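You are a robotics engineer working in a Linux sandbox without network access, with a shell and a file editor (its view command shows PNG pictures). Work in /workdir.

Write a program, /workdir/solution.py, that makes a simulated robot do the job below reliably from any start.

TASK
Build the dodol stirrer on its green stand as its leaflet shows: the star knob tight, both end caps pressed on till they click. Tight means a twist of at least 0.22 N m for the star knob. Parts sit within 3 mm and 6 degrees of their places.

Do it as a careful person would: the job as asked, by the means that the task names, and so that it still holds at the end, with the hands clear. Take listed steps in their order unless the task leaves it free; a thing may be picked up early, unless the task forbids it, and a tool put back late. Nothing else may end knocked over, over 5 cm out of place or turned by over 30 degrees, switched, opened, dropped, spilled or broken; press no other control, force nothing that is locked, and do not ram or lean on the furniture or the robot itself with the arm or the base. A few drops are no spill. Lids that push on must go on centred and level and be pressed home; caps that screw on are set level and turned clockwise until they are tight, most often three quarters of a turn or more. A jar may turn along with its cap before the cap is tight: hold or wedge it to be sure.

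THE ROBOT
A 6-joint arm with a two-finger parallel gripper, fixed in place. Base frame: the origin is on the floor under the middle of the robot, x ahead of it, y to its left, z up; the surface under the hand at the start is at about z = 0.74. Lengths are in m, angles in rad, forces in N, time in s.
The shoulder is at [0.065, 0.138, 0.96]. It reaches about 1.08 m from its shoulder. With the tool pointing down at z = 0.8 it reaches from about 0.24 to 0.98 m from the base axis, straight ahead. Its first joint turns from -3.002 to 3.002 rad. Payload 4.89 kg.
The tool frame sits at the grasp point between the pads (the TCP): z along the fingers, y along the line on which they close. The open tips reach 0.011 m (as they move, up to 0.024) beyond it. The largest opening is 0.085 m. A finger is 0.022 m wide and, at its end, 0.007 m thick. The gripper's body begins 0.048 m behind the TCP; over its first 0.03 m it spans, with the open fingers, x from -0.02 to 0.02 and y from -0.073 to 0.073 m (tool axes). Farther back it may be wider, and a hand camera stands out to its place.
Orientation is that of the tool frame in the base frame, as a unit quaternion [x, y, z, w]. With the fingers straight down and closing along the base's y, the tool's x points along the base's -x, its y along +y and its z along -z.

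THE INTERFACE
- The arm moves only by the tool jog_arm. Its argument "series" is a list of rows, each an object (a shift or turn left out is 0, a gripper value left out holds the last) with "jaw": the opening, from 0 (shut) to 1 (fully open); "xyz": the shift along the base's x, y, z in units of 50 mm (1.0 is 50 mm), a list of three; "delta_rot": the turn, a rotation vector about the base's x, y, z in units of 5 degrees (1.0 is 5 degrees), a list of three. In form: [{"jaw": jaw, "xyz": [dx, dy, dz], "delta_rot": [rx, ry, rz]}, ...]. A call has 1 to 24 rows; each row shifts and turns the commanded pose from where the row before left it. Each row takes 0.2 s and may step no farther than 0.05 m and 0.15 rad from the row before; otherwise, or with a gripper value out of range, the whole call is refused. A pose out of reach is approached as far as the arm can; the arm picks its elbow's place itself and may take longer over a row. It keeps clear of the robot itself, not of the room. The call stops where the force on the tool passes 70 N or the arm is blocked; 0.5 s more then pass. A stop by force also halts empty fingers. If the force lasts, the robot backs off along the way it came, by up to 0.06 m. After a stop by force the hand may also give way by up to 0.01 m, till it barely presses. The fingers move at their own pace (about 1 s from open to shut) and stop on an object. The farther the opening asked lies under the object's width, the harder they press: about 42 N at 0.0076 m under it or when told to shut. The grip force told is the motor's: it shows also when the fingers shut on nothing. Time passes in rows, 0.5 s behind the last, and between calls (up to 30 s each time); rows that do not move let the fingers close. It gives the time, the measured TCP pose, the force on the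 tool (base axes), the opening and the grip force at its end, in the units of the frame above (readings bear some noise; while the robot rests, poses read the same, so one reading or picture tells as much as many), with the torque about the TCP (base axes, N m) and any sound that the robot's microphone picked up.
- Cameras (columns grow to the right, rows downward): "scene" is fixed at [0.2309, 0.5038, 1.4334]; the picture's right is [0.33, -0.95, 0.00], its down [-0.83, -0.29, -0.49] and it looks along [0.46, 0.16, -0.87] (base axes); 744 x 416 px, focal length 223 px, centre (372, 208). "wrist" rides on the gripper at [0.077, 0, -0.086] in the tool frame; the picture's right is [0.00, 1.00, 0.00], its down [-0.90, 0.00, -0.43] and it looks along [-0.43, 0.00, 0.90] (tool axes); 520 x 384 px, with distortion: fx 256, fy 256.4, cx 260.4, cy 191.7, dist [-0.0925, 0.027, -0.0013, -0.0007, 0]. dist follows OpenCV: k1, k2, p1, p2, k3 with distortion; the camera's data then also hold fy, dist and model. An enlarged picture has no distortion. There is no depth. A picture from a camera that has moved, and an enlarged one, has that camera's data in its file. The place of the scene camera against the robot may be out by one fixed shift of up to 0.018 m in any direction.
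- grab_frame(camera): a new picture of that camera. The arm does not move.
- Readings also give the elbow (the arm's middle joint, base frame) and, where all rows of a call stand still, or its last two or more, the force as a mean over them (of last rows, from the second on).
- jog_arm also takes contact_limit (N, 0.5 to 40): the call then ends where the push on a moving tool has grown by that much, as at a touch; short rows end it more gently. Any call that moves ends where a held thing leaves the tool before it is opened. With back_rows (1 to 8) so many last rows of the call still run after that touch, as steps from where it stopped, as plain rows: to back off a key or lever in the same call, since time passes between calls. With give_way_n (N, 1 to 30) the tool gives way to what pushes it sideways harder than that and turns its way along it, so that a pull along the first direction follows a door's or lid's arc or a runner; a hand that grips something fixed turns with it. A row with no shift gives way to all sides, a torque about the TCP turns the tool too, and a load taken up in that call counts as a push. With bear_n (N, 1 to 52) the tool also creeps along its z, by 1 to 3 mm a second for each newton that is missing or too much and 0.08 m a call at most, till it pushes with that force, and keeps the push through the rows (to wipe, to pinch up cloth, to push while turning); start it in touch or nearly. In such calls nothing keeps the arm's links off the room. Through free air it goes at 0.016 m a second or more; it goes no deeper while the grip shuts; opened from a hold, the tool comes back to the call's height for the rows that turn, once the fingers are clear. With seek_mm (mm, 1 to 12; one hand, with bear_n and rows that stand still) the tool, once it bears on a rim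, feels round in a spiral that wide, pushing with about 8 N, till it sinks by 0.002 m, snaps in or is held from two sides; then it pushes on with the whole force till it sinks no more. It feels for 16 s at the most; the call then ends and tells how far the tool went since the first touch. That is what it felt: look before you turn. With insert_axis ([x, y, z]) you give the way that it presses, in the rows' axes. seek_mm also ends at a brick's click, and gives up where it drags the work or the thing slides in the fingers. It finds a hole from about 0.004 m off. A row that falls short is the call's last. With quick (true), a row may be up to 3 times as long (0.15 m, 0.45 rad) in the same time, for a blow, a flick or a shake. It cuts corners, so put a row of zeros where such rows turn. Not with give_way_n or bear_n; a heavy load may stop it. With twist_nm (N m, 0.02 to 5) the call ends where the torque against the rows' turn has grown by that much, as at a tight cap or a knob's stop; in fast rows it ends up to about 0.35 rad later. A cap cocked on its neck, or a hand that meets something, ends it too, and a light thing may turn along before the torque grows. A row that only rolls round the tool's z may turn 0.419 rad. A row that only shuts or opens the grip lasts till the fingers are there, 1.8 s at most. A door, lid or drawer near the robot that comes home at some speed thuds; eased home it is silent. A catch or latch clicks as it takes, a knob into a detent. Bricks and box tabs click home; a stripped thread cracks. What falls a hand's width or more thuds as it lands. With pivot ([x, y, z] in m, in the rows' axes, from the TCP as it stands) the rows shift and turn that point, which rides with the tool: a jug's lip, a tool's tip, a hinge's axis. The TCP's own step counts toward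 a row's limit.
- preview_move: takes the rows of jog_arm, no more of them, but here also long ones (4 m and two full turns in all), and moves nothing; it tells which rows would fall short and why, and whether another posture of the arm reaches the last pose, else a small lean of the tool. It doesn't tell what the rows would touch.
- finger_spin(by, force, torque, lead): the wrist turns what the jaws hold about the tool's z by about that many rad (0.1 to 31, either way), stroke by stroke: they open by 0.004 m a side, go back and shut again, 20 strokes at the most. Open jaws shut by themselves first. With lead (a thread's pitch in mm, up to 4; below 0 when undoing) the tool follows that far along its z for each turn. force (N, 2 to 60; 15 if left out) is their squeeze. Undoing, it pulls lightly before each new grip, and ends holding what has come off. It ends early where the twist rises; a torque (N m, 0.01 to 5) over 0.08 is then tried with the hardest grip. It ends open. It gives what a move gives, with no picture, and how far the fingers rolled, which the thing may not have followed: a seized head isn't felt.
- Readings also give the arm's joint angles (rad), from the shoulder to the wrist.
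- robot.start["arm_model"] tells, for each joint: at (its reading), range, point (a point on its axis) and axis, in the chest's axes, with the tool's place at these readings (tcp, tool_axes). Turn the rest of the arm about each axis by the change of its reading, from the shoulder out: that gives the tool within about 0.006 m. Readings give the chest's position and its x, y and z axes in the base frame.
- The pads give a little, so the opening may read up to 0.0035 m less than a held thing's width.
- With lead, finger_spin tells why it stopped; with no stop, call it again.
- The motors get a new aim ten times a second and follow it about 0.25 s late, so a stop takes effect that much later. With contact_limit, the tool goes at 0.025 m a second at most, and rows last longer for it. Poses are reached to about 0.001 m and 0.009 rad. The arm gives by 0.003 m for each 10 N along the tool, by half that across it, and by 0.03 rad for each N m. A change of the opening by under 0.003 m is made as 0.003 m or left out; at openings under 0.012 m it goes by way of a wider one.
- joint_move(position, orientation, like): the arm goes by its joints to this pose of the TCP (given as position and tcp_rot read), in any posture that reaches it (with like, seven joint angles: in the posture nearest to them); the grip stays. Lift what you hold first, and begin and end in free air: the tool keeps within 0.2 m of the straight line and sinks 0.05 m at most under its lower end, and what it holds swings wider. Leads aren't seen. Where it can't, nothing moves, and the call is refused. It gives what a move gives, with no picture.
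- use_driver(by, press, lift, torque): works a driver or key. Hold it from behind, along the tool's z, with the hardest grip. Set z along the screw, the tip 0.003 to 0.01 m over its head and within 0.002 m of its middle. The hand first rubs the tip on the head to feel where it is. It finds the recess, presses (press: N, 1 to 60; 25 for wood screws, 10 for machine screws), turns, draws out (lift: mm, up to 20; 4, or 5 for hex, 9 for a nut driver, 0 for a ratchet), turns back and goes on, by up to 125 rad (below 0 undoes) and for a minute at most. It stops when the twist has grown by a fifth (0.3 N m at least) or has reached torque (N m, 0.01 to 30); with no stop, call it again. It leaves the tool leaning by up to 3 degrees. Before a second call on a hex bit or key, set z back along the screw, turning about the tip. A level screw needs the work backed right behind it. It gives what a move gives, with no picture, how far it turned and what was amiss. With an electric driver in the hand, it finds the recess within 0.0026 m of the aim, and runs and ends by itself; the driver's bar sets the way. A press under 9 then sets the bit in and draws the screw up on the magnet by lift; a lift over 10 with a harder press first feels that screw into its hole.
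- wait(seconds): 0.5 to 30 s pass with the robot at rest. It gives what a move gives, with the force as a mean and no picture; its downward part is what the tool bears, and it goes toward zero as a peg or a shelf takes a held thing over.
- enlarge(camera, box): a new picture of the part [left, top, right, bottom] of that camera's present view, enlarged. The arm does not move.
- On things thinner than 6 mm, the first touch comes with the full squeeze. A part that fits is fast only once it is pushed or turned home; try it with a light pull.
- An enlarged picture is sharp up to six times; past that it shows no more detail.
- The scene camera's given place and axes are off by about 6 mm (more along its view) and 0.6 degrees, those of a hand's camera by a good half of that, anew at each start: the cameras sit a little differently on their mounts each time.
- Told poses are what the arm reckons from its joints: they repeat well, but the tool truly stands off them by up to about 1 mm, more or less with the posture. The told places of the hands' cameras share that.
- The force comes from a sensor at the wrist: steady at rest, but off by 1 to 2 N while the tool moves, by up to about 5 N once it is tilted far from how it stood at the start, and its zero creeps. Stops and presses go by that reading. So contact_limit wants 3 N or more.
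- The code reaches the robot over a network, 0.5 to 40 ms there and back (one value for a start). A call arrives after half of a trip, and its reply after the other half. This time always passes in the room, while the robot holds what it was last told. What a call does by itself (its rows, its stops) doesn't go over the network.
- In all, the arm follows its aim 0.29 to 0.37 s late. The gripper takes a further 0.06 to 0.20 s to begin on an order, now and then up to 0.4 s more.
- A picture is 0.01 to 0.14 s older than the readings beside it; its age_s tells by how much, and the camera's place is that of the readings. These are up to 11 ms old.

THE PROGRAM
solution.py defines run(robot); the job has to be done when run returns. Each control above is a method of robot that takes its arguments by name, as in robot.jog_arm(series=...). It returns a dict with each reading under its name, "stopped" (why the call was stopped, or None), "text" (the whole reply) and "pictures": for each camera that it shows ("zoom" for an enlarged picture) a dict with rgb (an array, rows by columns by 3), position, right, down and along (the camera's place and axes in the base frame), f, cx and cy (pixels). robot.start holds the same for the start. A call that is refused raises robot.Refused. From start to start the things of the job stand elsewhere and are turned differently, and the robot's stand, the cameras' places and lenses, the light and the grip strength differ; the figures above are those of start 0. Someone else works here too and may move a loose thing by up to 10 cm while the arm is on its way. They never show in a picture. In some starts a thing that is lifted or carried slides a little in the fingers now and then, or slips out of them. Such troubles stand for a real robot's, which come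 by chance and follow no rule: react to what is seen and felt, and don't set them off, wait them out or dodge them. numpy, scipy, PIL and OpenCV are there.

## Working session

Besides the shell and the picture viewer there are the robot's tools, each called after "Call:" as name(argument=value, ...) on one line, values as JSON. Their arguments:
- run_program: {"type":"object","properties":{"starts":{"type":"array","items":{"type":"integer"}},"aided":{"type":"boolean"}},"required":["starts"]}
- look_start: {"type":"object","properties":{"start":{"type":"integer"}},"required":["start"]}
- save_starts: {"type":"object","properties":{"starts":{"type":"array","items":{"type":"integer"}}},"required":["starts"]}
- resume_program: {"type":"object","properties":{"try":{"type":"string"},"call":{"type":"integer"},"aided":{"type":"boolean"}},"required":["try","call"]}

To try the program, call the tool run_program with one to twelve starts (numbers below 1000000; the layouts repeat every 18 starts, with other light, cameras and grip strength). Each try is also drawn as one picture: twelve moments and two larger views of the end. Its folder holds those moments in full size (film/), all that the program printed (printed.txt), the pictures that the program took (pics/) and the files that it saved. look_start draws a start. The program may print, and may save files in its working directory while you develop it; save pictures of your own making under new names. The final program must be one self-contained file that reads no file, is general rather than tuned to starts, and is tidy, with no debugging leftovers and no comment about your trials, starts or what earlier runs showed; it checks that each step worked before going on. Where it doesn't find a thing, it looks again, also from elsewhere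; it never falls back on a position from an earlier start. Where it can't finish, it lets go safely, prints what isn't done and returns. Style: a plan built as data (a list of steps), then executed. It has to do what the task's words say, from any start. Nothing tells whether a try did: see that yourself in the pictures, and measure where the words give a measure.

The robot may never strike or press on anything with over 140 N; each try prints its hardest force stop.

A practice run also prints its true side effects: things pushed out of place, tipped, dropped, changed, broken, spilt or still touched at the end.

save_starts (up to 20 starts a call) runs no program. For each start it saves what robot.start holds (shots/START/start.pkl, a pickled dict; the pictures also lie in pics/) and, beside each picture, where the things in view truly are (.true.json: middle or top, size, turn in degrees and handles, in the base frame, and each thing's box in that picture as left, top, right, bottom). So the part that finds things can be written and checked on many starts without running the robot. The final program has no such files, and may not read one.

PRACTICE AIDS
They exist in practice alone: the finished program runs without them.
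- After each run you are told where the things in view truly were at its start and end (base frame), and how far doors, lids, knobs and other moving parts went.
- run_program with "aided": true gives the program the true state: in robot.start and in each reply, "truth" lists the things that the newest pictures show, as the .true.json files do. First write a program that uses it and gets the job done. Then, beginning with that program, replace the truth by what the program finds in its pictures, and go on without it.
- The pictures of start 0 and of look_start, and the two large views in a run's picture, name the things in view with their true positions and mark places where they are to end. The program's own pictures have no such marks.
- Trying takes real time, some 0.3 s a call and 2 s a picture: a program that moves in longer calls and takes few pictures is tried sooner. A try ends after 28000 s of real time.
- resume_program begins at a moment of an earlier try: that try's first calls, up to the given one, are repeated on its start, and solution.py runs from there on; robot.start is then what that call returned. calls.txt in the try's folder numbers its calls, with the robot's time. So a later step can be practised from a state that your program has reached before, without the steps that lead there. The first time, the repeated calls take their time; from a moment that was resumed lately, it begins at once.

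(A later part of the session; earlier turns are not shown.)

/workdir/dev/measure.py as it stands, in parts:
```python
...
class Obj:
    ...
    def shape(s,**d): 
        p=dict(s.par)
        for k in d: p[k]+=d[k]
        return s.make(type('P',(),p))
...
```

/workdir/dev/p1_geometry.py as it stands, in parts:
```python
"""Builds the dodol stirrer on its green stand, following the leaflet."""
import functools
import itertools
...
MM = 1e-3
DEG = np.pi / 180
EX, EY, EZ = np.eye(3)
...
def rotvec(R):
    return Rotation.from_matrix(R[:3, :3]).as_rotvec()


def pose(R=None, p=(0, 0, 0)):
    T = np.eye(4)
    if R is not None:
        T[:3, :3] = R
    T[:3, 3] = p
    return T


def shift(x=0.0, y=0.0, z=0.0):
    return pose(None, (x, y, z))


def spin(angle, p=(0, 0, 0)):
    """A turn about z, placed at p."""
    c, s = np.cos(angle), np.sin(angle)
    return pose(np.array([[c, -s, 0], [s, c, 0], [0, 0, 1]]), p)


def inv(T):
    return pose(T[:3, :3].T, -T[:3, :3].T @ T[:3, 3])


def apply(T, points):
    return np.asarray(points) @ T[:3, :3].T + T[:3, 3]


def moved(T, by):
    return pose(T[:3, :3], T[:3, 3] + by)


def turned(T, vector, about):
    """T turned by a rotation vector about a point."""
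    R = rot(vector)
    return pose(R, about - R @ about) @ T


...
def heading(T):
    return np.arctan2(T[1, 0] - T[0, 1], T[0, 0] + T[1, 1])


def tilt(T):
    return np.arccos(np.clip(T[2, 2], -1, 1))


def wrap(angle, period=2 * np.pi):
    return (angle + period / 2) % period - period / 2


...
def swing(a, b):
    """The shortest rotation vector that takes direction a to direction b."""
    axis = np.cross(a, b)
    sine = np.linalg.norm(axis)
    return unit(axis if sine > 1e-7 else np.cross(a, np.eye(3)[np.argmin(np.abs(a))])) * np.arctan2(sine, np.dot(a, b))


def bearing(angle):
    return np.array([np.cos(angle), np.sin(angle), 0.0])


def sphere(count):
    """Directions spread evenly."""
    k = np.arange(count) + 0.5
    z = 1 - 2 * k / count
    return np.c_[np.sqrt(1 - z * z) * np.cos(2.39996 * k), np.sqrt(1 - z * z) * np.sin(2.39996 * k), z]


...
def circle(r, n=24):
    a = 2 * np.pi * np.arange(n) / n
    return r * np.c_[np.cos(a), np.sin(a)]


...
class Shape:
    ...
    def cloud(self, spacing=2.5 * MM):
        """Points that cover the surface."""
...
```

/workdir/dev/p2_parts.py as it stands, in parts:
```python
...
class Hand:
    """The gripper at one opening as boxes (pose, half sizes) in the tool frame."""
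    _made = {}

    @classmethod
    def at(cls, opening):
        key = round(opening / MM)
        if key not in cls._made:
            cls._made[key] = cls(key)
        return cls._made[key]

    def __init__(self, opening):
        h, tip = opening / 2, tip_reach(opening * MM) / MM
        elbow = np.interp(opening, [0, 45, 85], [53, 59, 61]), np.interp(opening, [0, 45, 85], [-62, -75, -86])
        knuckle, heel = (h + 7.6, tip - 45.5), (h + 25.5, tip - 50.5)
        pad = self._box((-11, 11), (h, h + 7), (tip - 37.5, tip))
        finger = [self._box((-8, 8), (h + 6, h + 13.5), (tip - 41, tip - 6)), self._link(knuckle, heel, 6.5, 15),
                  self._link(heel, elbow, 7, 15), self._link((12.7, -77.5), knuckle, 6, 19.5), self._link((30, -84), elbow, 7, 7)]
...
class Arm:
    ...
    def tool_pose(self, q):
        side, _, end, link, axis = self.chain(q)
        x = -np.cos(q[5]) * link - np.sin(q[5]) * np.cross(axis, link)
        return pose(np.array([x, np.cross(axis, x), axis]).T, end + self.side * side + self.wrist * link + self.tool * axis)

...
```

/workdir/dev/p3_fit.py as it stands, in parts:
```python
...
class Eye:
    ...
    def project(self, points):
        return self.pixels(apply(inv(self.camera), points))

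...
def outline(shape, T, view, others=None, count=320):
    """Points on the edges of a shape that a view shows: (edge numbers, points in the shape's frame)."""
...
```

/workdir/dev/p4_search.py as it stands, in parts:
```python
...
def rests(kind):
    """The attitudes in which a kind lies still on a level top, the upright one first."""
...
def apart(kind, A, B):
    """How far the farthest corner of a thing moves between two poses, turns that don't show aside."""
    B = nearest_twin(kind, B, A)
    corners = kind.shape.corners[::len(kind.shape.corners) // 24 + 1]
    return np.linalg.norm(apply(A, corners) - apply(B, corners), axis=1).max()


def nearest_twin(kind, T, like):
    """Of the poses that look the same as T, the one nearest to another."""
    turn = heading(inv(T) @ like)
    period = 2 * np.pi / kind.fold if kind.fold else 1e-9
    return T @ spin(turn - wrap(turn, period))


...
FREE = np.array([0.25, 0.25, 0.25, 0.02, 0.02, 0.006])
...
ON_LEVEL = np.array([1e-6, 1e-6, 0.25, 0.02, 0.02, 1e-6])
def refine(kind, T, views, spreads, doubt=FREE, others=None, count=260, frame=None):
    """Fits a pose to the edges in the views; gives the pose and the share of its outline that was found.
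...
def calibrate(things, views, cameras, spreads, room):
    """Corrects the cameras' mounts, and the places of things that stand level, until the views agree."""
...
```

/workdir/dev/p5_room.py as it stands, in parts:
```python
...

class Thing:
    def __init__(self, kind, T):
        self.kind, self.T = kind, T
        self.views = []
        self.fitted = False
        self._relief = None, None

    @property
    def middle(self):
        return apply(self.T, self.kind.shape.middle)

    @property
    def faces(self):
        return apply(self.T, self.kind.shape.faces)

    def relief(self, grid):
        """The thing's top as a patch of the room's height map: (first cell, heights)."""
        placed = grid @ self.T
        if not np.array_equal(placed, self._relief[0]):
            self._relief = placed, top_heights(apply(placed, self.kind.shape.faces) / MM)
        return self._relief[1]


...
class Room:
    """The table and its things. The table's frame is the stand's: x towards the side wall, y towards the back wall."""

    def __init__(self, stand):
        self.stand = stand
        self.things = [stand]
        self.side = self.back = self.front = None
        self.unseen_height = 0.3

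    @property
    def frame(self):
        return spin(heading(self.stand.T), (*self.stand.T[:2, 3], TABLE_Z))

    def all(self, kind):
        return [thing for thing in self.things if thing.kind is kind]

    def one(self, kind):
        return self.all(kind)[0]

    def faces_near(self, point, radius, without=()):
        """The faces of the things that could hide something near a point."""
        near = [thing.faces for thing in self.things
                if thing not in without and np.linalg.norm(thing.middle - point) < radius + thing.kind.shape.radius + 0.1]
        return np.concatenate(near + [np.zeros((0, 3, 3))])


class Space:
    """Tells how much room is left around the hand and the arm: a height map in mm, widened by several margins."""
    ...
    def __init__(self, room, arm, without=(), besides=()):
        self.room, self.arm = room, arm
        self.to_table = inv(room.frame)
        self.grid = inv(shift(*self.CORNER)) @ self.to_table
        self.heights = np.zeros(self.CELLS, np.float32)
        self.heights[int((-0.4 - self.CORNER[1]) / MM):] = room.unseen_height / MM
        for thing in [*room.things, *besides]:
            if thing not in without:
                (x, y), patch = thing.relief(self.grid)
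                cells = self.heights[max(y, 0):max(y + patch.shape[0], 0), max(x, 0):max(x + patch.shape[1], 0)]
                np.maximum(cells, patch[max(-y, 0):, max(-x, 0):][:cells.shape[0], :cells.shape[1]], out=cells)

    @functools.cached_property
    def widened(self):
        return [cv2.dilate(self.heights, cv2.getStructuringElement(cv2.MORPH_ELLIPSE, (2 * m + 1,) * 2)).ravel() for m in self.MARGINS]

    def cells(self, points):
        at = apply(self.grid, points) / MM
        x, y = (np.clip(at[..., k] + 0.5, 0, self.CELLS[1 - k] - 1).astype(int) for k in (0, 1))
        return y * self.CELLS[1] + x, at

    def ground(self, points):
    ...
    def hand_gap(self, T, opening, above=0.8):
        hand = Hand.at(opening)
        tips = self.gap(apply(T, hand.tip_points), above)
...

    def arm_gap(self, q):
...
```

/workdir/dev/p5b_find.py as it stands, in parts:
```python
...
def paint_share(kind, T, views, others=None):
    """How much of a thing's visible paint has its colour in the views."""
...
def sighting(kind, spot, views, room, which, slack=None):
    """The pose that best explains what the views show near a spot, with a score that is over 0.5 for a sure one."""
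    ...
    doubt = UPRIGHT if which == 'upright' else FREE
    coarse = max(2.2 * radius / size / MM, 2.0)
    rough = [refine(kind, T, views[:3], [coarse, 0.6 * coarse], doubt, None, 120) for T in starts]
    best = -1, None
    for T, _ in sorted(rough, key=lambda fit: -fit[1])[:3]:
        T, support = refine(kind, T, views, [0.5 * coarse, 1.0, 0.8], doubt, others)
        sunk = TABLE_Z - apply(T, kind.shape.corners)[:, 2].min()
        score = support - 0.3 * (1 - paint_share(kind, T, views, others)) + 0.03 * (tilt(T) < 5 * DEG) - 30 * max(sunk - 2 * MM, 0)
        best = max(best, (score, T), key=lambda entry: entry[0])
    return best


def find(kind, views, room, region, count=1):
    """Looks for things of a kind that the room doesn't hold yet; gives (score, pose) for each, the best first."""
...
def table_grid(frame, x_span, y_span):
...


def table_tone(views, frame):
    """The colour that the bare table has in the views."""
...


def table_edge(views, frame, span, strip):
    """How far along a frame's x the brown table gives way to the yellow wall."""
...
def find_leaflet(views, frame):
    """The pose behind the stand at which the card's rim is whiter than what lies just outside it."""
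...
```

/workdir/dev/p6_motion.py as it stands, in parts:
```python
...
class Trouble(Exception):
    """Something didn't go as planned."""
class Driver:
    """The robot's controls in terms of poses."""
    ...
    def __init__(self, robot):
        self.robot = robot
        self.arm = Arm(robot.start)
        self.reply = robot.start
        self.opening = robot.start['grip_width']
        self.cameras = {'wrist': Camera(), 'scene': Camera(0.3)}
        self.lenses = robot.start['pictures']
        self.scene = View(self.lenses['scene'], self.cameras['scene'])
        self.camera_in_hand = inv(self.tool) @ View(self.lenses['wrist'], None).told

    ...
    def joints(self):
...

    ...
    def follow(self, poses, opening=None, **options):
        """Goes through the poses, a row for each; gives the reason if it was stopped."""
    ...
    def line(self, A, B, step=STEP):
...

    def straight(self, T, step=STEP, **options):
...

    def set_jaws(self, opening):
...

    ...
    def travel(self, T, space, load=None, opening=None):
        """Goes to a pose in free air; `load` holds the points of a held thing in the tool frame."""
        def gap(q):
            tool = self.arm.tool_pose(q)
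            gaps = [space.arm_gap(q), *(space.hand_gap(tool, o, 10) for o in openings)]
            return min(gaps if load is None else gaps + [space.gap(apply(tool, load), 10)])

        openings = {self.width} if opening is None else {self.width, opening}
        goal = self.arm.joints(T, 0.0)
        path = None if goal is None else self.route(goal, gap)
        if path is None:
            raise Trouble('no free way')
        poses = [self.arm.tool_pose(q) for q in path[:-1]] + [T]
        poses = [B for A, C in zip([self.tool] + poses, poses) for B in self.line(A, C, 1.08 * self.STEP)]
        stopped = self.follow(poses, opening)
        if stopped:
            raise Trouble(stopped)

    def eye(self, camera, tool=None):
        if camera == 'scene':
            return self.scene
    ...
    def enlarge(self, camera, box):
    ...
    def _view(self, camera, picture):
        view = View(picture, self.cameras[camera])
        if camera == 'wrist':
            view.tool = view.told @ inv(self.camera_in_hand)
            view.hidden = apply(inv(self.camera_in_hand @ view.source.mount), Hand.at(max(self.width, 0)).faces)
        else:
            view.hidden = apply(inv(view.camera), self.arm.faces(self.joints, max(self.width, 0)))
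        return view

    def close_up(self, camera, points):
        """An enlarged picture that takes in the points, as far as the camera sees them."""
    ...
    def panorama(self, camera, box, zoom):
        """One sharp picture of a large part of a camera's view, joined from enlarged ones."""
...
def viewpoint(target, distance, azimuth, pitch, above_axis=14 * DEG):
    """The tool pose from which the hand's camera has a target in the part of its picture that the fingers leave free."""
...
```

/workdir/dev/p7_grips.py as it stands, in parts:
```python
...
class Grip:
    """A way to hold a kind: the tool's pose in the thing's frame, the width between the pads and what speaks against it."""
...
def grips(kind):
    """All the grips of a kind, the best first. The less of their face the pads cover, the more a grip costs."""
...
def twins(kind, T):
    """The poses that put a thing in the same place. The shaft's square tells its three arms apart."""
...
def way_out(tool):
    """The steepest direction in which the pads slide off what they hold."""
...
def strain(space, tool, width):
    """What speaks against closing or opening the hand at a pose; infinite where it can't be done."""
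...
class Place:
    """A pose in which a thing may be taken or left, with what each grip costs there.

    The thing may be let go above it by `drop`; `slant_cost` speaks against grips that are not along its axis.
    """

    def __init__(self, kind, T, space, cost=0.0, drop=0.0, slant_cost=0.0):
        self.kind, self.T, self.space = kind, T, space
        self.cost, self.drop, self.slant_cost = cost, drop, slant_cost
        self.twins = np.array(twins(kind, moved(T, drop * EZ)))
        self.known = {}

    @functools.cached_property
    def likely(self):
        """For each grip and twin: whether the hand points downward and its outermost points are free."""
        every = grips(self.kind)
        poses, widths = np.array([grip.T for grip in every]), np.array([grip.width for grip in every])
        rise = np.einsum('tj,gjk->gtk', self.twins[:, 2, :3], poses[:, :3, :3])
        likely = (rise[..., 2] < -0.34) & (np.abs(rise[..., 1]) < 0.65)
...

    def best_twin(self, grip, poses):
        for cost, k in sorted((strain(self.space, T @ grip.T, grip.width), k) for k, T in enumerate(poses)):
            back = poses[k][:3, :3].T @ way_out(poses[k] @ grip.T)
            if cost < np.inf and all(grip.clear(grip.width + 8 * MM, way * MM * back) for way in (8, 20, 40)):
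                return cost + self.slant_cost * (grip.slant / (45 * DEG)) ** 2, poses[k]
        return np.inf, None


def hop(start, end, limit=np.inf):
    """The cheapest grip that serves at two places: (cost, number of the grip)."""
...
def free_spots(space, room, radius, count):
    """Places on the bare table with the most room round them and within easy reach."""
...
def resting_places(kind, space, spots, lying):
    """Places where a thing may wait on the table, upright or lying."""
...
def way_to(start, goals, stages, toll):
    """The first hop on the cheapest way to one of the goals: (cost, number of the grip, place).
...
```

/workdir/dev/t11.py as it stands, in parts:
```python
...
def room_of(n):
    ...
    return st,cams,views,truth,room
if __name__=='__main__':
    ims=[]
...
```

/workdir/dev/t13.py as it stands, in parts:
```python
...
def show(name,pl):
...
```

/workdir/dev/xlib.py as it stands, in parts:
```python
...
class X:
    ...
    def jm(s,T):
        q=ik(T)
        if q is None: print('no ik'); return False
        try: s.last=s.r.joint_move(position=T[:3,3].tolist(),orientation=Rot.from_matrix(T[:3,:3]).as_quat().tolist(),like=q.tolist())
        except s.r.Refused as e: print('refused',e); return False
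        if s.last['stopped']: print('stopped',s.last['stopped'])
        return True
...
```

```bash
cd /workdir/dev; cat > p8_survey.py <<'E'
from p7_grips import *  # DEV


# ---------------------------------------------------------------- keeping track of the things

class Lost(Trouble):
    """A thing isn't where it was thought to be."""


INVENTORY = [(BOARD, 1), (PAN, 1), (ARM, 1), (LARGE, 1), (SMALL, 1), (BUSH, 1), (YELLOW, 1), (BLUE, 1), (KNOB, 1),
             (PADDLE, 3), (CRANK, 1), (SHAFT, 1)]
# Points of the table to look at, in the stand's frame, each with the direction to look from; a round for each attempt.
SURVEY = [[((0.28, -0.24), 90), ((0.3, 0.08), 90), ((-0.03, 0.02), 90), ((-0.15, -0.25), 90)],
          [((0.4, 0.15), 30), ((0.42, -0.2), 0), ((0.1, -0.1), 180), ((-0.32, 0.05), 130), ((-0.25, -0.3), 180)]]
NEARBY = np.array([0.1, 0.1, 0.15, 0.006, 0.006, 0.002])


class Lookout:
    """Moves the hand's camera about and keeps the room's model true to what the cameras show."""

    def __init__(self, driver):
        self.driver = driver
        self.room = None
        self.wide_views = []

    def space(self, without=(), besides=()):
        return Space(self.room, self.driver.arm, without, besides)

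    def find_stand(self):
        """Finds the stand in the scene camera's picture, swinging the arm out of the way if need be."""
        driver, nothing = self.driver, Room(None)
        for swing_by in (0, 0.5, -1.0):
            if swing_by:
                high = driver.arm.tool_pose(driver.joints + swing_by * np.eye(6)[0])
                driver.straight(moved(high, max(TABLE_Z + 0.38 - high[2, 3], 0) * EZ))
            view = driver.enlarge('scene', [0, 0, driver.scene.width, driver.scene.height])
            for score, T in find(STAND, [view], nothing, table_grid(shift(z=TABLE_Z), (-1.05, 1.05), (-1.05, 1.05))):
                return spin(heading(T), (*T[:2, 3], TABLE_Z)), view
        raise Trouble('the stand is not to be seen')

    def view_from(self, point, distance, azimuth):
        """Brings the camera to a pose near the one asked from which it sees a point; tells whether there is one."""
        space, arm = self.space(), self.driver.arm
        changes = itertools.product((1, 0.85, 1.2), (0, 12, 24, 36, -12), (0, 20, -20, 40, -40, 70, -70))
        for scale, pitch, turn in sorted(changes, key=lambda c: 100 * abs(1 - c[0]) + abs(c[1]) + 0.5 * abs(c[2])):
            T = viewpoint(point, scale * distance, heading(self.room.frame) + (azimuth + turn) * DEG, pitch * DEG)
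            q = arm.joints(T)
            if q is not None and min(space.arm_gap(q), space.hand_gap(T, self.driver.width, 15)) >= 12:
                if self.driver.travel(T, space):
                    return True
        return False

    def sweep_table(self, stops):
        """Wide pictures of the table from both cameras."""
        driver, frame, views = self.driver, self.room.frame, []
        lens = driver.eye('wrist')
        for point, azimuth in stops:
            if self.view_from(apply(frame, (*point, 0)), 0.52, azimuth):
                views.append(driver.panorama('wrist', np.array([0, 0, lens.width, 0.65 * lens.height]), 2.9))
        pixels = driver.scene.project(apply(frame, list(itertools.product((-0.3, 0.6), (-0.42, 0.28), (0, 0.1)))))
        return views + [driver.panorama('scene', np.r_[pixels.min(0), pixels.max(0)], 3.0)]

    def first_look(self):
        """Finds the stand, the walls and all the parts, and learns how the cameras sit."""
        driver, cameras = self.driver, self.driver.cameras
        rough, first_view = self.find_stand()
        stand = Thing(STAND, rough)
        room = self.room = Room(stand)
        views = self.sweep_table(SURVEY[0])
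        for camera in cameras.values():
            camera.table = table_tone([view for view in views if view.source is camera], room.frame)
        room.things.append(Thing(LEAFLET, find_leaflet(views, room.frame)))
        for azimuth in (180, 90, 0, -50):
            if self.view_from(apply(room.frame, 0.05 * EX), 0.38, azimuth):
                views.append(driver.close_up('wrist', apply(rough, STAND.shape.corners)))
        near = [view for view in views if view.source is cameras['wrist']]
        room.things = [stand]
        _, T = sighting(STAND, stand.middle, near, Room(None), 'upright', 0.04)
        stand.T = spin(heading(T), (*T[:2, 3], TABLE_Z))
        calibrate([stand], near, [cameras['wrist']], [6, 4, 3, 2, 1.5, 1, 0.7], room)
        cameras['scene'].mount = inv(first_view.told) @ stand.T @ inv(rough) @ first_view.told
        calibrate([stand], views, list(cameras.values()), [4, 3, 2, 1], room)
        room.things.append(Thing(LEAFLET, find_leaflet(views, room.frame)))
        room.side = table_edge(views, room.frame, (0.42, 0.75), (-0.42, 0.3))
        room.back = table_edge(views, room.frame @ spin(np.pi / 2), (0.22, 0.5), (-0.5, -0.28))
        self.search(views, INVENTORY[:3])
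        marks = [thing for thing in room.things if thing.kind is STAND or thing.level]
        calibrate(marks, views, list(cameras.values()), [3, 2, 1.5, 1, 0.7, 0.5], room)
        stand.views = near
        self.take_stock(views)

    def missing(self):
        return [(kind, count - len(self.room.all(kind))) for kind, count in INVENTORY if len(self.room.all(kind)) < count]

    def search(self, views, wanted):
        room = self.room
        region = table_grid(room.frame, (-0.6, room.side + 0.02), (-0.47, room.back))
        for kind, count in wanted:
            for score, T in find(kind, views, room, region, count):
                thing = Thing(kind, T, views)
                room.things.append(thing)
                self.settle(thing)
                note('found', kind.name, score, thing)  # LOG

    def take_stock(self, views=()):
        """Makes sure of the loose things and finds the missing ones, from further viewpoints if need be."""
        room, views = self.room, list(views)
        for stops in SURVEY[bool(views):] + [None]:
            if views:
                for thing in [thing for thing in room.things if thing.loose]:
                    if not self.still_there(thing, views):
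                        note('gone', thing.kind.name)  # LOG
                        room.things.remove(thing)
                self.search(views, self.missing())
                if not self.missing():
                    break
            if stops:
                room.unseen_height = UNSEEN_HEIGHT
                views += self.sweep_table(stops)
        room.unseen_height = 0.0
        snapshot(self, views)  # LOG

    def still_there(self, thing, views):
        others = self.room.faces_near(thing.middle, thing.kind.shape.radius, [thing])
        T, support = refine(thing.kind, thing.T, views, [2, 1, 0.8], NEARBY, others)
        return support > 0.35 and apart(thing.kind, T, thing.T) < 6 * MM

    def settle(self, thing):
        """Where a thing is about to lie flat on what is under it, makes its pose exactly that."""
        kind, thing.level = thing.kind, False
        space = self.space([thing])
        down = -thing.T[2, :3]
        turns = [spin(a)[:3, :3] for a in np.arange(0, 2 * np.pi, 2 * np.pi / (kind.fold or 360))]
        flat = max((turn @ -R[2] for R in rests(kind) for turn in turns), key=lambda way: way @ down)
        off = np.arccos(np.clip(flat @ down, -1, 1))
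        T = turned(thing.T, swing(thing.T[:3, :3] @ flat, -EZ), thing.middle)
        points = apply(T, kind.shape.corners)
        feet = points[points[:, 2] < points[:, 2].min() + 0.6 * MM]
        ground = space.ground(feet + 0.08 * (feet.mean(0) - feet))
        level = min(TABLE_Z + np.array([0, 8 * MM, 10 * MM]), key=lambda z: abs(z - np.median(ground)))
        even = np.abs(ground - level).max() < 0.7 * MM
        slack = max(2.5 * MM / kind.shape.radius, 2 * DEG) if even else 0.5 * MM / kind.shape.radius
        if kind is BOARD or off < slack and abs(feet[0, 2] - level) < (7 if even else 1.5) * MM:
            T[2, 3] += (TABLE_Z if kind is BOARD else level) - points[:, 2].min()
            others = self.room.faces_near(thing.middle, kind.shape.radius, [thing])
            thing.T, thing.level = refine(kind, T, thing.views, [2, 1, 0.6], ON_LEVEL, others)[0], True

    def glance(self, points, margin=8 * MM):
        return self.driver.close_up('wrist', (np.asarray(points)[:, None] + margin * sphere(8)).reshape(-1, 3))

    def observe(self, thing):
        """Takes a picture of a loose thing from where the hand is, and fits its pose anew."""
        kind = thing.kind
        view = self.glance(apply(thing.T, kind.shape.corners))
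        others = self.room.faces_near(thing.middle, kind.shape.radius, [thing])
        T, support = refine(kind, thing.T, [view], [4, 2.5, 1.5, 0.9, 0.6], NEARBY, others)
        paint = paint_share(kind, T, [view], others)
        note('observe', kind.name, support, paint, apart(kind, T, thing.T) / MM, view=view, show=[(kind, T)])  # LOG
        if support < 0.25 or paint < 0.3:
            raise Lost(f'the {kind.name} is not where it was seen')
        thing.views = (thing.views if apart(kind, T, thing.T) < 4 * MM else []) + [view]
        thing.T = refine(kind, T, thing.views, [1.2, 0.8, 0.5], FREE, others)[0]
        self.settle(thing)
        note('   now', thing, truth=True)  # LOG
E
cat > p9_work.py <<'E'
from p8_survey import *  # DEV


# ---------------------------------------------------------------- the plan

@dataclasses.dataclass
class Step:
    """One part to fit. Lengths are in mm, angles in degrees from the line that leads from the ring to the post."""
    kind: Kind
    parent: Kind            # what it goes on
    seat: tuple             # its origin in the parent's frame
    entry: float            # how far above its seat it first meets something
    heading: float = 0.0
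    follows: tuple = None   # (kind, ratio): it has to turn that much with another part
    finish: str = None      # what makes it fast
    thing: Thing = None


def leaflet_plan():
    return [
        Step(PAN, STAND, (0, 0, 10), 13),
        Step(SHAFT, PAN, (0, 0, 4.5), 30),
        *(Step(PADDLE, SHAFT, tuple(SLOT_X * bearing(a * DEG) + 0.2 * EZ), 49, a, (SHAFT, 1)) for a in (0, 120, -120)),
        Step(ARM, STAND, (0, 0, 104), 27),
        Step(KNOB, STAND, (STUD_X, 0, 117), 14, finish='screw'),
        Step(BUSH, SHAFT, (0, 0, 89.5), 57),
        Step(LARGE, SHAFT, (0, 0, 113.5), 33, 0, (SHAFT, 1)),
        Step(SMALL, ARM, (AXLE_X, 0, 24), 69, 15, (LARGE, -28 / 12)),
        Step(CRANK, SMALL, (0, 0, 44.2), 24, -75, (SMALL, 1)),
        Step(YELLOW, SHAFT, (0, 0, 136.2), 11, finish='press'),
        Step(BLUE, ARM, (AXLE_X, 0, 82.2), 11, finish='press'),
    ]


# ---------------------------------------------------------------- doing the work

JAW_CLEARANCE = 8 * MM
KNOB_TORQUE = 0.32
IN_HAND = np.array([0.03, 0.05, 0.02, 0.003, 0.0005, 0.002])
AS_TAKEN = np.array([0.006, 0.01, 0.006, 0.002, 0.0005, 0.0002])
ON_SEAT = np.array([1e-6, 1e-6, 0.06, 0.002, 0.002, 1e-6])


class Worker:
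    def __init__(self, robot, plan):
        self.driver = Driver(robot)
        self.lookout = Lookout(self.driver)
        self.plan = plan
        self.held = self.grip = None

    @property
    def room(self):
        return self.lookout.room

    # ---- where things go

    def step_of(self, kind):
        return next(step for step in self.plan if step.kind is kind)

    def seat(self, step):
        """The pose that a step's part is to have, given the parts that are in place."""
        zero = heading(self.room.frame)
        parent = self.room.stand.T if step.parent is STAND else self.pose_of(self.step_of(step.parent))
        turn = step.heading * DEG
        if step.follows:
            leader = self.step_of(step.follows[0])
            turn += step.follows[1] * wrap(heading(self.pose_of(leader)) - zero - leader.heading * DEG)
        return spin(zero + turn, apply(parent, np.array(step.seat) * MM))

    def pose_of(self, step):
        return step.thing.T if step.thing else self.seat(step)

    def to_come(self):
        """The parts that are still to be fitted, as they will stand."""
        return [Thing(step.kind, self.seat(step)) for step in self.plan if not step.thing]

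    def stages(self, thing, space):
        """Makers of the places at which a thing may be put down on its way: upright, then lying."""
        kind, room = thing.kind, self.room
        spots = functools.cache(lambda: free_spots(self.lookout.space([thing], self.to_come()), room, kind.shape.radius, 2))

        def upright():
            if kind is not PADDLE:
                return resting_places(kind, space, spots(), False)
            holders = [room.one(BOARD).T @ H for H in HOLDERS if room.all(BOARD)]
            return [Place(kind, T, space, 0.05 * drop, drop * MM, entry=49 * MM) for T in holders for drop in (0, 8)
                    if space.ground(apply(T, np.outer([-0.015, 0, 0.015], EX))).max() < TABLE_Z + 12 * MM]

        return [upright, lambda: resting_places(kind, space, spots(), True)]

    def next_hop(self, thing, step, toll, without=()):
        """How to take a thing towards its seat, or with no step to anywhere out of the way: (cost, number of the grip, place)."""
        space = self.lookout.space([thing, *without])
        start, stages = Place(thing.kind, thing.T, space), self.stages(thing, space)
        if step is None:
            return way_to(start, stages[0](), stages[1:], toll)
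        goal = Place(step.kind, self.seat(step), space, slant_cost=500 if step.finish == 'screw' else 2, entry=step.entry * MM)
        goal.step = step
        return way_to(start, [goal], stages, toll)

    def in_the_way(self):
        """The loose things that lie where the stirrer will stand, or so near that they could hardly be taken later."""
        ghosts = self.to_come()
        for thing in [thing for thing in self.room.things if thing.loose and thing.kind is not PAN]:
            if np.linalg.norm(thing.middle - self.room.frame[:3, 3]) < 0.3:
                spaces = self.lookout.space([thing]), self.lookout.space([thing], ghosts[:1])
                points = apply(thing.T, thing.kind.shape.cloud())
                under = (Space.alone(self.room, ghosts[:1]).gap(points * [1, 1, 0] + (TABLE_Z + 30 * MM) * EZ) < 7)
                now, later = (hop(*[Place(thing.kind, thing.T, space)] * 2)[0] for space in spaces)
                if under or later > now + 2:
                    yield thing

    # ---- taking and carrying

    def load(self):
        return None if self.held is None else apply(self.grip, self.held.kind.shape.cloud(max(4 * MM, self.held.kind.shape.radius / 14)))

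    def above(self, tool, space, least, opening):
        """The first pose over a tool pose at which the hand and its load are well clear of everything."""
        best = -np.inf, None
        for rise in least + np.arange(0, 0.2, 0.02):
            T = moved(tool, rise * EZ)
            q = self.driver.arm.joints(T, 0.0)
            if q is not None:
                gap = min(space.hand_gap(T, opening, 12), space.arm_gap(q), 12 if self.held is None else space.gap(apply(T, self.load()), 12))
                best = max(best, (gap, T), key=lambda option: option[0])
                if gap >= 12:
                    break
        if best[1] is None:
            raise Trouble('out of reach')
        return best[1]

    def go_over(self, tool, least, opening=None):
        space = self.lookout.space([self.held])
        T = self.above(tool, space, least, self.driver.width if opening is None else opening)
        if not self.driver.travel(T, space, self.load(), opening):
            raise Trouble('no free way')

    def withdraw(self):
        """Raises the hand till it, and what it holds, is in free air."""
        tool = self.driver.tool
        T = self.above(tool, self.lookout.space([self.held]), 0.06, self.driver.width)
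        start = moved(tool, 20 * MM * (EZ if self.held else way_out(tool)))
        T = moved(T, (start[:3, 3] - tool[:3, 3]) * [1, 1, 0])
        stopped = self.driver.follow(self.driver.line(tool, start, 7 * MM) + self.driver.line(start, T, 20 * MM))
        if stopped:
            raise Trouble(stopped)

    def pick(self, thing, choose):
        """Takes a thing with the grip that `choose` gives; returns the place that the grip was chosen for."""
        driver, kind = self.driver, thing.kind
        for _ in range(3):
            planned = thing.T
            cost, number, place = choose()
            if number is None:
                raise Blocked(thing)
            grip = grips(kind)[number]
            twin = inv(planned) @ Place(kind, planned, place.space).best_twin(grip)[1]
            note('pick', kind.name, cost, 'w', grip.width / MM, 'slant', grip.slant / DEG, 'to', place.T, place.step is not None)  # LOG
            self.go_over(thing.T @ twin @ grip.T, 0.08, grip.width + JAW_CLEARANCE)
            self.lookout.observe(thing)
            tool = nearest_twin(kind, thing.T, planned) @ twin @ grip.T
            if apart(kind, thing.T, planned) < 2.5 * MM and strain(place.space, tool, grip.width) < np.inf:
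                break
        else:
            raise Trouble(f'no steady view of the {kind.name}')
        top = apply(thing.T, kind.shape.corners)[:, 2].max() if kind not in (PAN, ARM, CRANK) else 0
        rise = max(top - apply(tool, Hand.at(grip.width).extremes)[:, 2].min() + 8 * MM, 30 * MM)
        driver.straight(moved(tool, rise * way_out(tool)), 25 * MM)
        self.lookout.observe(thing)
        if apart(kind, thing.T, planned) > 5 * MM:
            raise Trouble(f'the {kind.name} has moved')
        thing.T = nearest_twin(kind, thing.T, planned) @ twin
        tool = thing.T @ grip.T
        driver.straight(moved(tool, rise * way_out(tool)))
        stopped = driver.straight(tool, 5 * MM, contact_limit=8)
        short = (driver.tool[:3, 3] - tool[:3, 3]) @ way_out(tool)
        note('down', stopped, short / MM, (driver.tool[:3, 3] - tool[:3, 3]) / MM, driver.reply['wrist_force'])  # LOG
        if stopped:
            driver.straight(moved(driver.tool, (1.2 * MM if short < 3 * MM else rise) * way_out(tool)))
            if short >= 3 * MM:
                raise Trouble(f'the fingers met something at the {kind.name}')
        driver.set_jaws(0.0)
        note('shut', driver.width / MM, driver.reply['grip_force'], driver.reply['wrist_force'])  # LOG
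        if abs(driver.width - grip.width + MM) > 3.5 * MM:
            self.let_go(grip.width)
            raise Trouble(f'a bad grip on the {kind.name}')
        self.held, self.width = thing, driver.width
        self.grip = moved(inv(grip.T), (inv(driver.tool) @ tool)[:3, 3] * [1, 0, 1])
        thing.fitted, thing.level, thing.views = False, False, []
        self.withdraw()
        return place

    def let_go(self, width):
        self.driver.set_jaws(min(width + JAW_CLEARANCE, FULL_OPENING))
        self.held = None
        self.withdraw()

    def check_hold(self, also=()):
        """Looks at the held thing, and at more points, and finds how it sits in the fingers now. Gives the picture."""
        driver, thing = self.driver, self.held
        kind = thing.kind
        if driver.width < self.width - 5 * MM:
            raise Lost(f'the {kind.name} left the fingers')
        view = self.lookout.glance([*apply(driver.tool @ self.grip, kind.shape.corners), *also], 4 * MM)
        expected = view.tool @ self.grip
        others = self.room.faces_near(apply(expected, kind.shape.middle), kind.shape.radius, [thing])
        T, support = refine(kind, expected, [view], [3, 2, 1.2, 0.8, 0.5], IN_HAND, others, frame=view.tool)
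        slid = inv(view.tool) @ T @ inv(self.grip)
        note('hold', kind.name, support, slid[:3, 3] / MM, rotvec(slid) / DEG, driver.width / MM, view=view, show=[(kind, T)])  # LOG
        if abs(slid[2, 3]) < 1.5 * MM and np.linalg.norm(rotvec(slid)) < 2.5 * DEG:
            T, support = refine(kind, expected, [view], [1.5, 1, 0.6, 0.4], AS_TAKEN, others, frame=view.tool)
            slid = inv(view.tool) @ T @ inv(self.grip)  # LOG
            note('    ', support, slid[:3, 3] / MM, rotvec(slid) / DEG)  # LOG
        thing.T, self.grip = T, inv(view.tool) @ T
        return view

    # ---- putting down and fitting

    def put(self, place):
        """Brings the held thing to a place and lets it go there."""
        driver, thing, step = self.driver, self.held, place.step
        kind = thing.kind
        self.check_hold()
        grip = Grip(kind, inv(self.grip), self.width, 0)
        twin = min(twins(kind, place.T), key=lambda T: strain(place.space, moved(T, (place.drop + MM) * EZ) @ grip.T, self.width))
        twin = inv(place.T) @ twin
        parent = self.room.one(BOARD) if not step else self.room.stand if step.parent is STAND else self.step_of(step.parent).thing
        from_parent = inv(parent.T) @ place.T
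        goal = lambda: (self.seat(step) if step else parent.T @ from_parent if place.entry else place.T) @ twin
        self.go_over(goal() @ grip.T, place.entry + 0.035)
        for rise in (place.entry + 0.02, place.entry + 4 * MM):
            mouth = apply(goal(), kind.shape.corners * [1, 1, 0]) + place.entry * EZ
            view = self.check_hold([*mouth, *(mouth - 0.02 * EZ)] if place.entry else ())
            if place.entry:
                self.locate(parent, view)
            self.carry(moved(goal(), rise * EZ), 10 * MM)
        short = self.lower(goal(), place.drop)
        if step and step.finish:
            getattr(self, step.finish)(step, goal())
        elif short > 1.5 * MM:
            short = self.coax(goal(), place.drop)
        thing.T = goal()
        self.let_go(self.width)
        if step:
            step.thing, thing.fitted = thing, True
            thing.T = thing.T @ inv(twin)
            self.verify(step)
        else:
            self.lookout.observe(thing)

    def carry(self, T, step, **options):
        """Moves the held thing straight to a pose."""
        return self.driver.straight(T @ inv(self.grip), step, **options)

    def locate(self, thing, view):
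        """Fits the place and heading of a thing that stands at a known height to a picture."""
        others = self.room.faces_near(thing.middle, thing.kind.shape.radius, [thing])
        T, support = refine(thing.kind, thing.T, [view], [2, 1.2, 0.8, 0.5], ON_SEAT, others)
        note('parent', thing.kind.name, support, (T[:3, 3] - thing.T[:3, 3]) / MM, wrap(heading(T) - heading(thing.T)) / DEG, view=view, show=[(thing.kind, T), (self.held.kind, self.held.T)] if self.held else [(thing.kind, T)])  # LOG
        if support > 0.25:
            thing.T = T
        return support

    def height_over(self, T):
        return (self.driver.tool @ self.grip)[2, 3] - T[2, 3]

    def lower(self, T, drop):
        """Lowers the held thing till it stands on something; gives the height that it is short by."""
        stopped = self.carry(moved(T, (drop - 1.5 * MM) * EZ), 3 * MM, contact_limit=8)
        note('lower', stopped, ((self.driver.tool @ self.grip)[:3, 3] - T[:3, 3]) / MM, self.driver.reply['wrist_force'], self.driver.reply['torque'])  # LOG
        return self.height_over(T) - drop

    def coax(self, T, drop):
        """Feels for the opening that the held thing has missed."""
        for _ in range(2):
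            self.driver.follow([self.driver.tool] * 2, bear_n=15, seek_mm=3, insert_axis=[0, 0, -1])
            note('seek', self.driver.reply['stopped'], ((self.driver.tool @ self.grip)[:3, 3] - T[:3, 3]) / MM, self.driver.reply['wrist_force'], self.driver.reply['text'][-250:])  # LOG
            if self.height_over(T) - drop < 1.5 * MM:
                break
        return self.height_over(T) - drop

    def screw(self, step, T):
        driver = self.driver
        for _ in range(4):
            driver.reply = driver.robot.finger_spin(by=25, force=25, torque=KNOB_TORQUE, lead=1.25)
            note('spin', self.height_over(T) / MM, driver.reply['text'])  # LOG
            if driver.reply['stopped']:
                break

    def press(self, step, T):
        driver = self.driver
        self.carry(moved(T, -9 * MM * EZ), 1.5 * MM, contact_limit=30)
        note('press', self.height_over(T) / MM, driver.reply['text'])  # LOG

    def verify(self, step):
        thing = step.thing
        view = self.lookout.glance(apply(thing.T, thing.kind.shape.corners))
        others = self.room.faces_near(thing.middle, thing.kind.shape.radius, [thing])
        T, support = refine(thing.kind, thing.T, [view], [3, 2, 1, 0.6], NEARBY, others)
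        note('verify', thing.kind.name, support, (T[:3, 3] - thing.T[:3, 3]) / MM, rotvec(T @ inv(thing.T)) / DEG, view=view, show=[(thing.kind, T)], truth=thing)  # LOG
        self.locate(thing, view)

    # ---- the steps

    def move(self, thing, step, depth=0):
        """Takes a thing to its seat, changing grip as often as need be; with no step, only out of the way."""
        for hops in range(5):
            try:
                place = self.pick(thing, lambda: self.next_hop(thing, step, 2 + 2 * hops))
            except Blocked:
                self.make_room(thing, step, depth)
                continue
            self.put(place)
            if step is None or step.thing:
                return
        raise Trouble(f'the {thing.kind.name} does not get to its place')

    def make_room(self, thing, step, depth):
        """Moves away a loose neighbour that keeps the hand from a thing."""
        near = [other for other in self.room.things if other.loose and other is not thing]
        near.sort(key=lambda other: np.linalg.norm(other.middle - thing.middle) - other.kind.shape.radius)
        for count in (1, 2, 3) if depth < 2 else ():
            for others in itertools.combinations(near[:4], count):
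                if self.next_hop(thing, step, 2, others)[1] is not None:
                    return self.move(others[0], None, depth + 1)
        raise Trouble(f'no way to take the {thing.kind.name}')

    def do(self, step):
        if step.kind is PAN:
            while things := list(self.in_the_way()):
                self.move(min(things, key=lambda thing: self.next_hop(thing, None, 2)[0]), None)
        things = [thing for thing in self.room.all(step.kind) if thing.loose]
        if not things:
            raise Lost(f'the {step.kind.name} is not to be found')
        self.move(min(things, key=lambda thing: self.next_hop(thing, step, 2)[0]) if len(things) > 1 else things[0], step)

    def recover(self, trouble):
        self.withdraw()
        if self.held and self.driver.width < self.width - 5 * MM:
            self.room.things.remove(self.held)
            self.held = None
        if self.held:
            raise trouble
        self.lookout.take_stock()


class Blocked(Trouble):
    """There is no room for the hand at a thing."""


def run(robot):
    plan = leaflet_plan()
    worker = Worker(robot, plan)
    begin(worker)  # LOG
    try:
        worker.lookout.first_look()
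        for step in plan:
            for attempts_left in range(4, -1, -1):
                try:
                    worker.do(step)
                    break
                except Trouble as trouble:
                    note('TROUBLE', step.kind.name, trouble)  # LOG
                    if not attempts_left:
                        raise
                    worker.recover(trouble)
    except Trouble as trouble:
        print(f'Stopped: {trouble}. Not done:', ', '.join(step.kind.name for step in plan if not step.thing))
    finish(worker)  # LOG
E
cat > devlog.py <<'E'
# development logging, pasted into the development build only
import json as _json, os as _os, pickle as _pickle, time as _time
_S = {'n': 0, 'w': None, 't0': _time.time(), 'trouble': 0}


def _fmt(x):
    if isinstance(x, Thing):
        x = x.T, getattr(x, 'level', None)
        return _fmt(x[0]) + (' level' if x[1] else '')
    if isinstance(x, np.ndarray) and x.shape == (4, 4):
        room = _S['w'].room
        L = inv(room.frame) @ x
        return '<%.1f %.1f %.1f h%.1f t%.1f>' % (*L[:3, 3] / MM, heading(L) / DEG, tilt(L) / DEG)
    if isinstance(x, (np.ndarray, list, tuple)):
        return '[' + ' '.join(_fmt(v) for v in x) + ']'
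    if isinstance(x, (float, np.floating)):
        return '%.2f' % x if abs(x) < 10 else '%.1f' % x
    return str(x)


def _draw(view, show):
    im = cv2.resize(view.rgb[:, :, ::-1], None, fx=2, fy=2, interpolation=cv2.INTER_CUBIC) if view.width < 800 else view.rgb[:, :, ::-1].copy()
    s = im.shape[1] / view.width
    for k, (kind, T) in enumerate(show):
        for u in view.project(apply(T, outline(kind.shape, T, view, count=300)[1])):
            cv2.circle(im, tuple(((u + 0.5) * s - 0.5).round().astype(int).tolist()), 1, (0, 255, 255) if k % 2 == 0 else (255, 0, 255), -1)
    return im


def _pack(view):
    return dict(jpg=cv2.imencode('.jpg', view.rgb, [1, 97, cv2.IMWRITE_JPEG_SAMPLING_FACTOR, cv2.IMWRITE_JPEG_SAMPLING_FACTOR_444])[1], told=view.told, f=view.f, centre=view.centre,
                hidden=view.hidden.astype(np.float32), cam=[k for k, c in _S['w'].driver.cameras.items() if c is view.source][0], tool=getattr(view, 'tool', None))


def _state():
    w = _S['w']
    return dict(things=[(t.kind.name, t.T, t.fitted, t.level, t is w.held) for t in w.room.things], side=w.room.side, back=w.room.back, grip=w.grip, reply={k: v for k, v in w.driver.reply.items() if k != 'pictures'},
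                cams={k: (c.mount, c.table) for k, c in w.driver.cameras.items()})


def note(*args, view=None, show=(), truth=None):
    w = _S['w']
    tag = ''
    if view is not None:
        _S['n'] += 1
        tag = ' #%d' % _S['n']
        im = _draw(view, show)
        cv2.putText(im, '%d %s %s' % (_S['n'], args[0], args[1]), (8, 30), 0, 1, (0, 0, 255), 2)
        cv2.imwrite('dbg/%03d.jpg' % _S['n'], im)
        _pickle.dump(dict(_state(), view=_pack(view), show=[(k.name, T) for k, T in show], args=_fmt(list(args))), open('dbg/%03d.pkl' % _S['n'], 'wb'))
    if args[0] == 'TROUBLE':
        _S['trouble'] += 1
        _pickle.dump(_state(), open('dbg/trouble%d.pkl' % _S['trouble'], 'wb'))
    with open('log.txt', 'a') as f:
        f.write('%4d %s%s\n' % (w.driver.reply['time_s'], ' '.join(_fmt(a) for a in args).replace('\n', ' | '), tag))


def snapshot(lookout, views):
    _S['n'] += 1
    _pickle.dump(dict(_state(), views=[_pack(v) for v in views]), open('dbg/stock%03d.pkl' % _S['n'], 'wb'))
    m = lookout.driver.cameras['wrist'].mount
    note('stock', _S['n'], 'missing', [k.name for k, _ in lookout.missing()], 'mount', rotvec(m) / DEG, m[:3, 3] / MM, 'walls', lookout.room.side * 1000, lookout.room.back * 1000)


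def begin(worker):
    _os.makedirs('dbg', exist_ok=True)
    _S['w'] = worker
    _pickle.dump({k: v for k, v in worker.driver.robot.start.items()}, open('dbg/start.pkl', 'wb'))


def finish(worker):
    note('END')
    _pickle.dump(_state(), open('dbg/end.pkl', 'wb'))
    print('sim %d s, real %d s, troubles %d' % (worker.driver.reply['time_s'], _time.time() - _S['t0'], _S['trouble']))
E
cat > build.py <<'E'
"""python build.py [final] : joins the parts into solution.py"""
import sys
final='final' in sys.argv
out=''
for f in 'p1_geometry p2_parts p3_fit p4_search p5_room p5b_find p6_motion p7_grips p8_survey p9_work'.split():
    lines=[l for l in open(f'/workdir/dev/{f}.py').read().split('\n') if not l.endswith('# DEV') and not (final and l.endswith('# LOG'))]
    out+=('\n\n\n' if out else '')+'\n'.join(lines).strip('\n')
if not final: out+='\n\n\n'+open('/workdir/dev/devlog.py').read()
open(sys.argv[-1] if sys.argv[-1].endswith('.py') and len(sys.argv)>1 else '/workdir/solution.py','w').write(out.rstrip('\n')+'\n')
E
python - <<'E'
def sub(f,a,b):
    s=open(f).read(); assert a in s,(f,a); open(f,'w').write(s.replace(a,b))
sub('p1_geometry.py','import functools','import dataclasses\nimport functools')
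sub('p5_room.py','''    def __init__(self, kind, T):
        self.kind, self.T = kind, T
        self.views = []
        self.fitted = False
        self._relief = None, None
''','''    def __init__(self, kind, T, views=()):
        self.kind, self.T, self.views = kind, T, list(views)
        self.fitted = self.level = False
        self._relief = None, None

    @property
    def loose(self):
        return not self.fitted and self.kind not in (STAND, BOARD, LEAFLET)
''')
sub('p5_room.py','''        self.things = [stand]
        self.side = self.back = self.front = None
        self.unseen_height = 0.3
''','''        self.things = [stand] if stand else []
        self.side, self.back, self.front = 0.51, 0.33, -0.38
        self.unseen_height = UNSEEN_HEIGHT
''')
sub('p5_room.py','''class Thing:''','''UNSEEN_HEIGHT = 0.17


class Thing:''')
sub('p5_room.py','''    """The table and its things. The table's frame is the stand's: x towards the side wall, y towards the back wall."""''',
'''    """The table and its things. The table's frame is the stand's: x towards the side wall, y towards the back wall.

    Until they are seen, the walls are taken to be close and the whole table to be covered with tall things.
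    """''')
sub('p5_room.py','''        self.heights[int((-0.4 - self.CORNER[1]) / MM):] = room.unseen_height / MM
''','''        self.heights[int((-0.4 - self.CORNER[1]) / MM):] = room.unseen_height / MM
        if room.unseen_height and not room.all(LEAFLET):
            self.heights[int((0.15 - self.CORNER[1]) / MM):] = 280
''')
sub('p5_room.py','''    @functools.cached_property
    def widened(self):''','''    @classmethod
    def alone(cls, room, things):
        return cls(room, None, room.things, things)

    @functools.cached_property
    def widened(self):''')
sub('p6_motion.py','''        """Goes to a pose in free air; `load` holds the points of a held thing in the tool frame."""''','''        """Goes to a pose in free air, if there is a way; `load` holds the points of a held thing in the tool frame."""''')
sub('p6_motion.py','''            raise Trouble('no free way')
''','''            return False
''')
sub('p6_motion.py','''        if stopped:
            raise Trouble(stopped)
''','''        if stopped:
            raise Trouble(stopped)
        return True
''')
sub('p6_motion.py','''            view.tool = view.told @ inv(self.camera_in_hand)
''','''            view.tool = view.told @ inv(self.camera_in_hand)
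            self.reply = dict(self.reply, position=view.tool[:3, 3], tcp_rot=Rotation.from_matrix(view.tool[:3, :3]).as_quat())
''')
sub('p7_grips.py','''    The thing may be let go above it by `drop`; `slant_cost` speaks against grips that are not along its axis.
    """

    def __init__(self, kind, T, space, cost=0.0, drop=0.0, slant_cost=0.0):
        self.kind, self.T, self.space = kind, T, space
        self.cost, self.drop, self.slant_cost = cost, drop, slant_cost
''','''    The thing may be let go above it by `drop`; `slant_cost` speaks against grips that are not along its axis.
    `entry` is the depth of the opening that it has to go down there.
    """

    def __init__(self, kind, T, space, cost=0.0, drop=0.0, slant_cost=0.0, entry=0.0):
        self.kind, self.T, self.space, self.step = kind, T, space, None
        self.cost, self.drop, self.slant_cost, self.entry = cost, drop, slant_cost, entry
''')
sub('p7_grips.py','''    def best_twin(self, grip, poses):
''','''    def best_twin(self, grip, poses=None):
        poses = self.twins if poses is None else poses
''')
sub('p5b_find.py',"        best = max(best, (score, T), key","        score -= 0.4 * max(1 - sum(len(outline(kind.shape, T, view, others, 100)[0]) for view in views) / 40, 0)\n        best = max(best, (score, T), key")
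E
cat > t14.py <<'E'
"""offline check of the planner on the surveyed rooms"""
from t11 import *
import p8_survey, p9_work
from p9_work import *
for m in (p8_survey,p9_work): m.note=lambda *a,**k:None
class R: pass
def worker(n):
    st,cams,views,truth,room=room_of(n); r=R(); r.start=st; w=Worker(r,leaflet_plan()); w.lookout.room=room; room.back=0.351
    for th in room.things:
        if th.kind not in (STAND,LEAFLET): th.views=views; w.lookout.settle(th)
    return w
def dry(w):
    out=[]
    def pick(thing,choose):
        c,g,pl=choose()
        if g is None: raise Blocked(thing)
        g=grips(thing.kind)[g]; out.append('%s%s %.1f(%d,%d)'%('' if pl.step else '~',thing.kind.name[:2]+thing.kind.name[-1],c,g.width*1000,g.slant/DEG)); w.held=thing; return pl
    def put(pl):
        w.held.T=pl.T
        if pl.step: pl.step.thing=w.held; w.held.fitted=True
        w.held=None
    w.pick,w.put=pick,put
    for step in w.plan:
        try: w.do(step)
        except Trouble as e:
            out.append('!!%s'%e); th=[t for t in w.room.all(step.kind) if t.loose][0]; out.append(str((inv(w.room.frame)@th.T)[:3,3].round(3))+' t%d %s'%(tilt(th.T)/DEG,th.level)); th.T=w.seat(step); th.fitted=True; step.thing=th
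    return ' | '.join(out)
if __name__=='__main__':
    for n in map(int,sys.argv[1:]):
        t0=time.time(); print(n%18,dry(worker(n)),round(time.time()-t0),'s',flush=True)
E
(timeout 560 python t14.py 18 19 20 21 22 23 24 > ../tmp/a.txt 2>&1 &) ; timeout 560 python t14.py 25 26 28 30 32 34 35 > ../tmp/b.txt 2>&1; sleep 10; cat ../tmp/a.txt ../tmp/b.txt
```

```text
7 ~gem 0.5(44,0) | ~yep 3.2(18,52) | ~pae 7.0(50,105) | pan 0.2(10,0) | pat 0.8(12,7) | ~pae 6.1(50,59) | pae 0.8(16,0) | ~pae 9.5(50,89) | ~pae 8.1(50,29) | pae 0.7(16,0) | ~pae 11.9(50,127) | ~pae 8.0(50,29) | pae 0.6(16,0) | gem 0.6(44,0) | ~stb 2.8(35,22) | stb 0.2(35,0) | brh 0.5(31,0) | lar 0.8(26,0) | smr 0.7(24,0) | crk 1.0(26,0) | yep 0.7(18,0) | blp 0.7(18,0) 204 s
8 ~pae 4.0(50,67) | ~blp 5.4(18,97) | pan 0.3(10,0) | pat 0.6(12,0) | pae 0.6(16,0) | ~pae 12.0(42,89) | ~pae 7.8(50,59) | pae 0.7(16,0) | ~pae 13.3(50,135) | ~pae 7.7(50,59) | pae 0.6(16,0) | gem 0.6(44,0) | stb 0.2(35,0) | brh 0.6(31,0) | lar 0.8(26,0) | smr 0.6(24,0) | crk 3.3(20,7) | yep 0.8(18,0) | blp 4.6(18,22) 133 s
10 ~pae 3.9(50,67) | ~pae 8.2(42,97) | pan 0.4(10,0) | ~pat 4.5(12,67) | pat 0.3(12,0) | pae 0.6(16,0) | ~pae 5.5(50,67) | pae 0.6(16,0) | ~pae 5.8(50,59) | pae 0.5(16,0) | gem 0.6(44,0) | stb 0.4(35,0) | brh 0.5(31,0) | lar 0.8(26,0) | smr 0.6(24,0) | crk 1.0(26,0) | !!no way to take the yellow end cap | [-0.03   0.004  0.01 ] t0 True | blp 0.7(18,0) 124 s
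```

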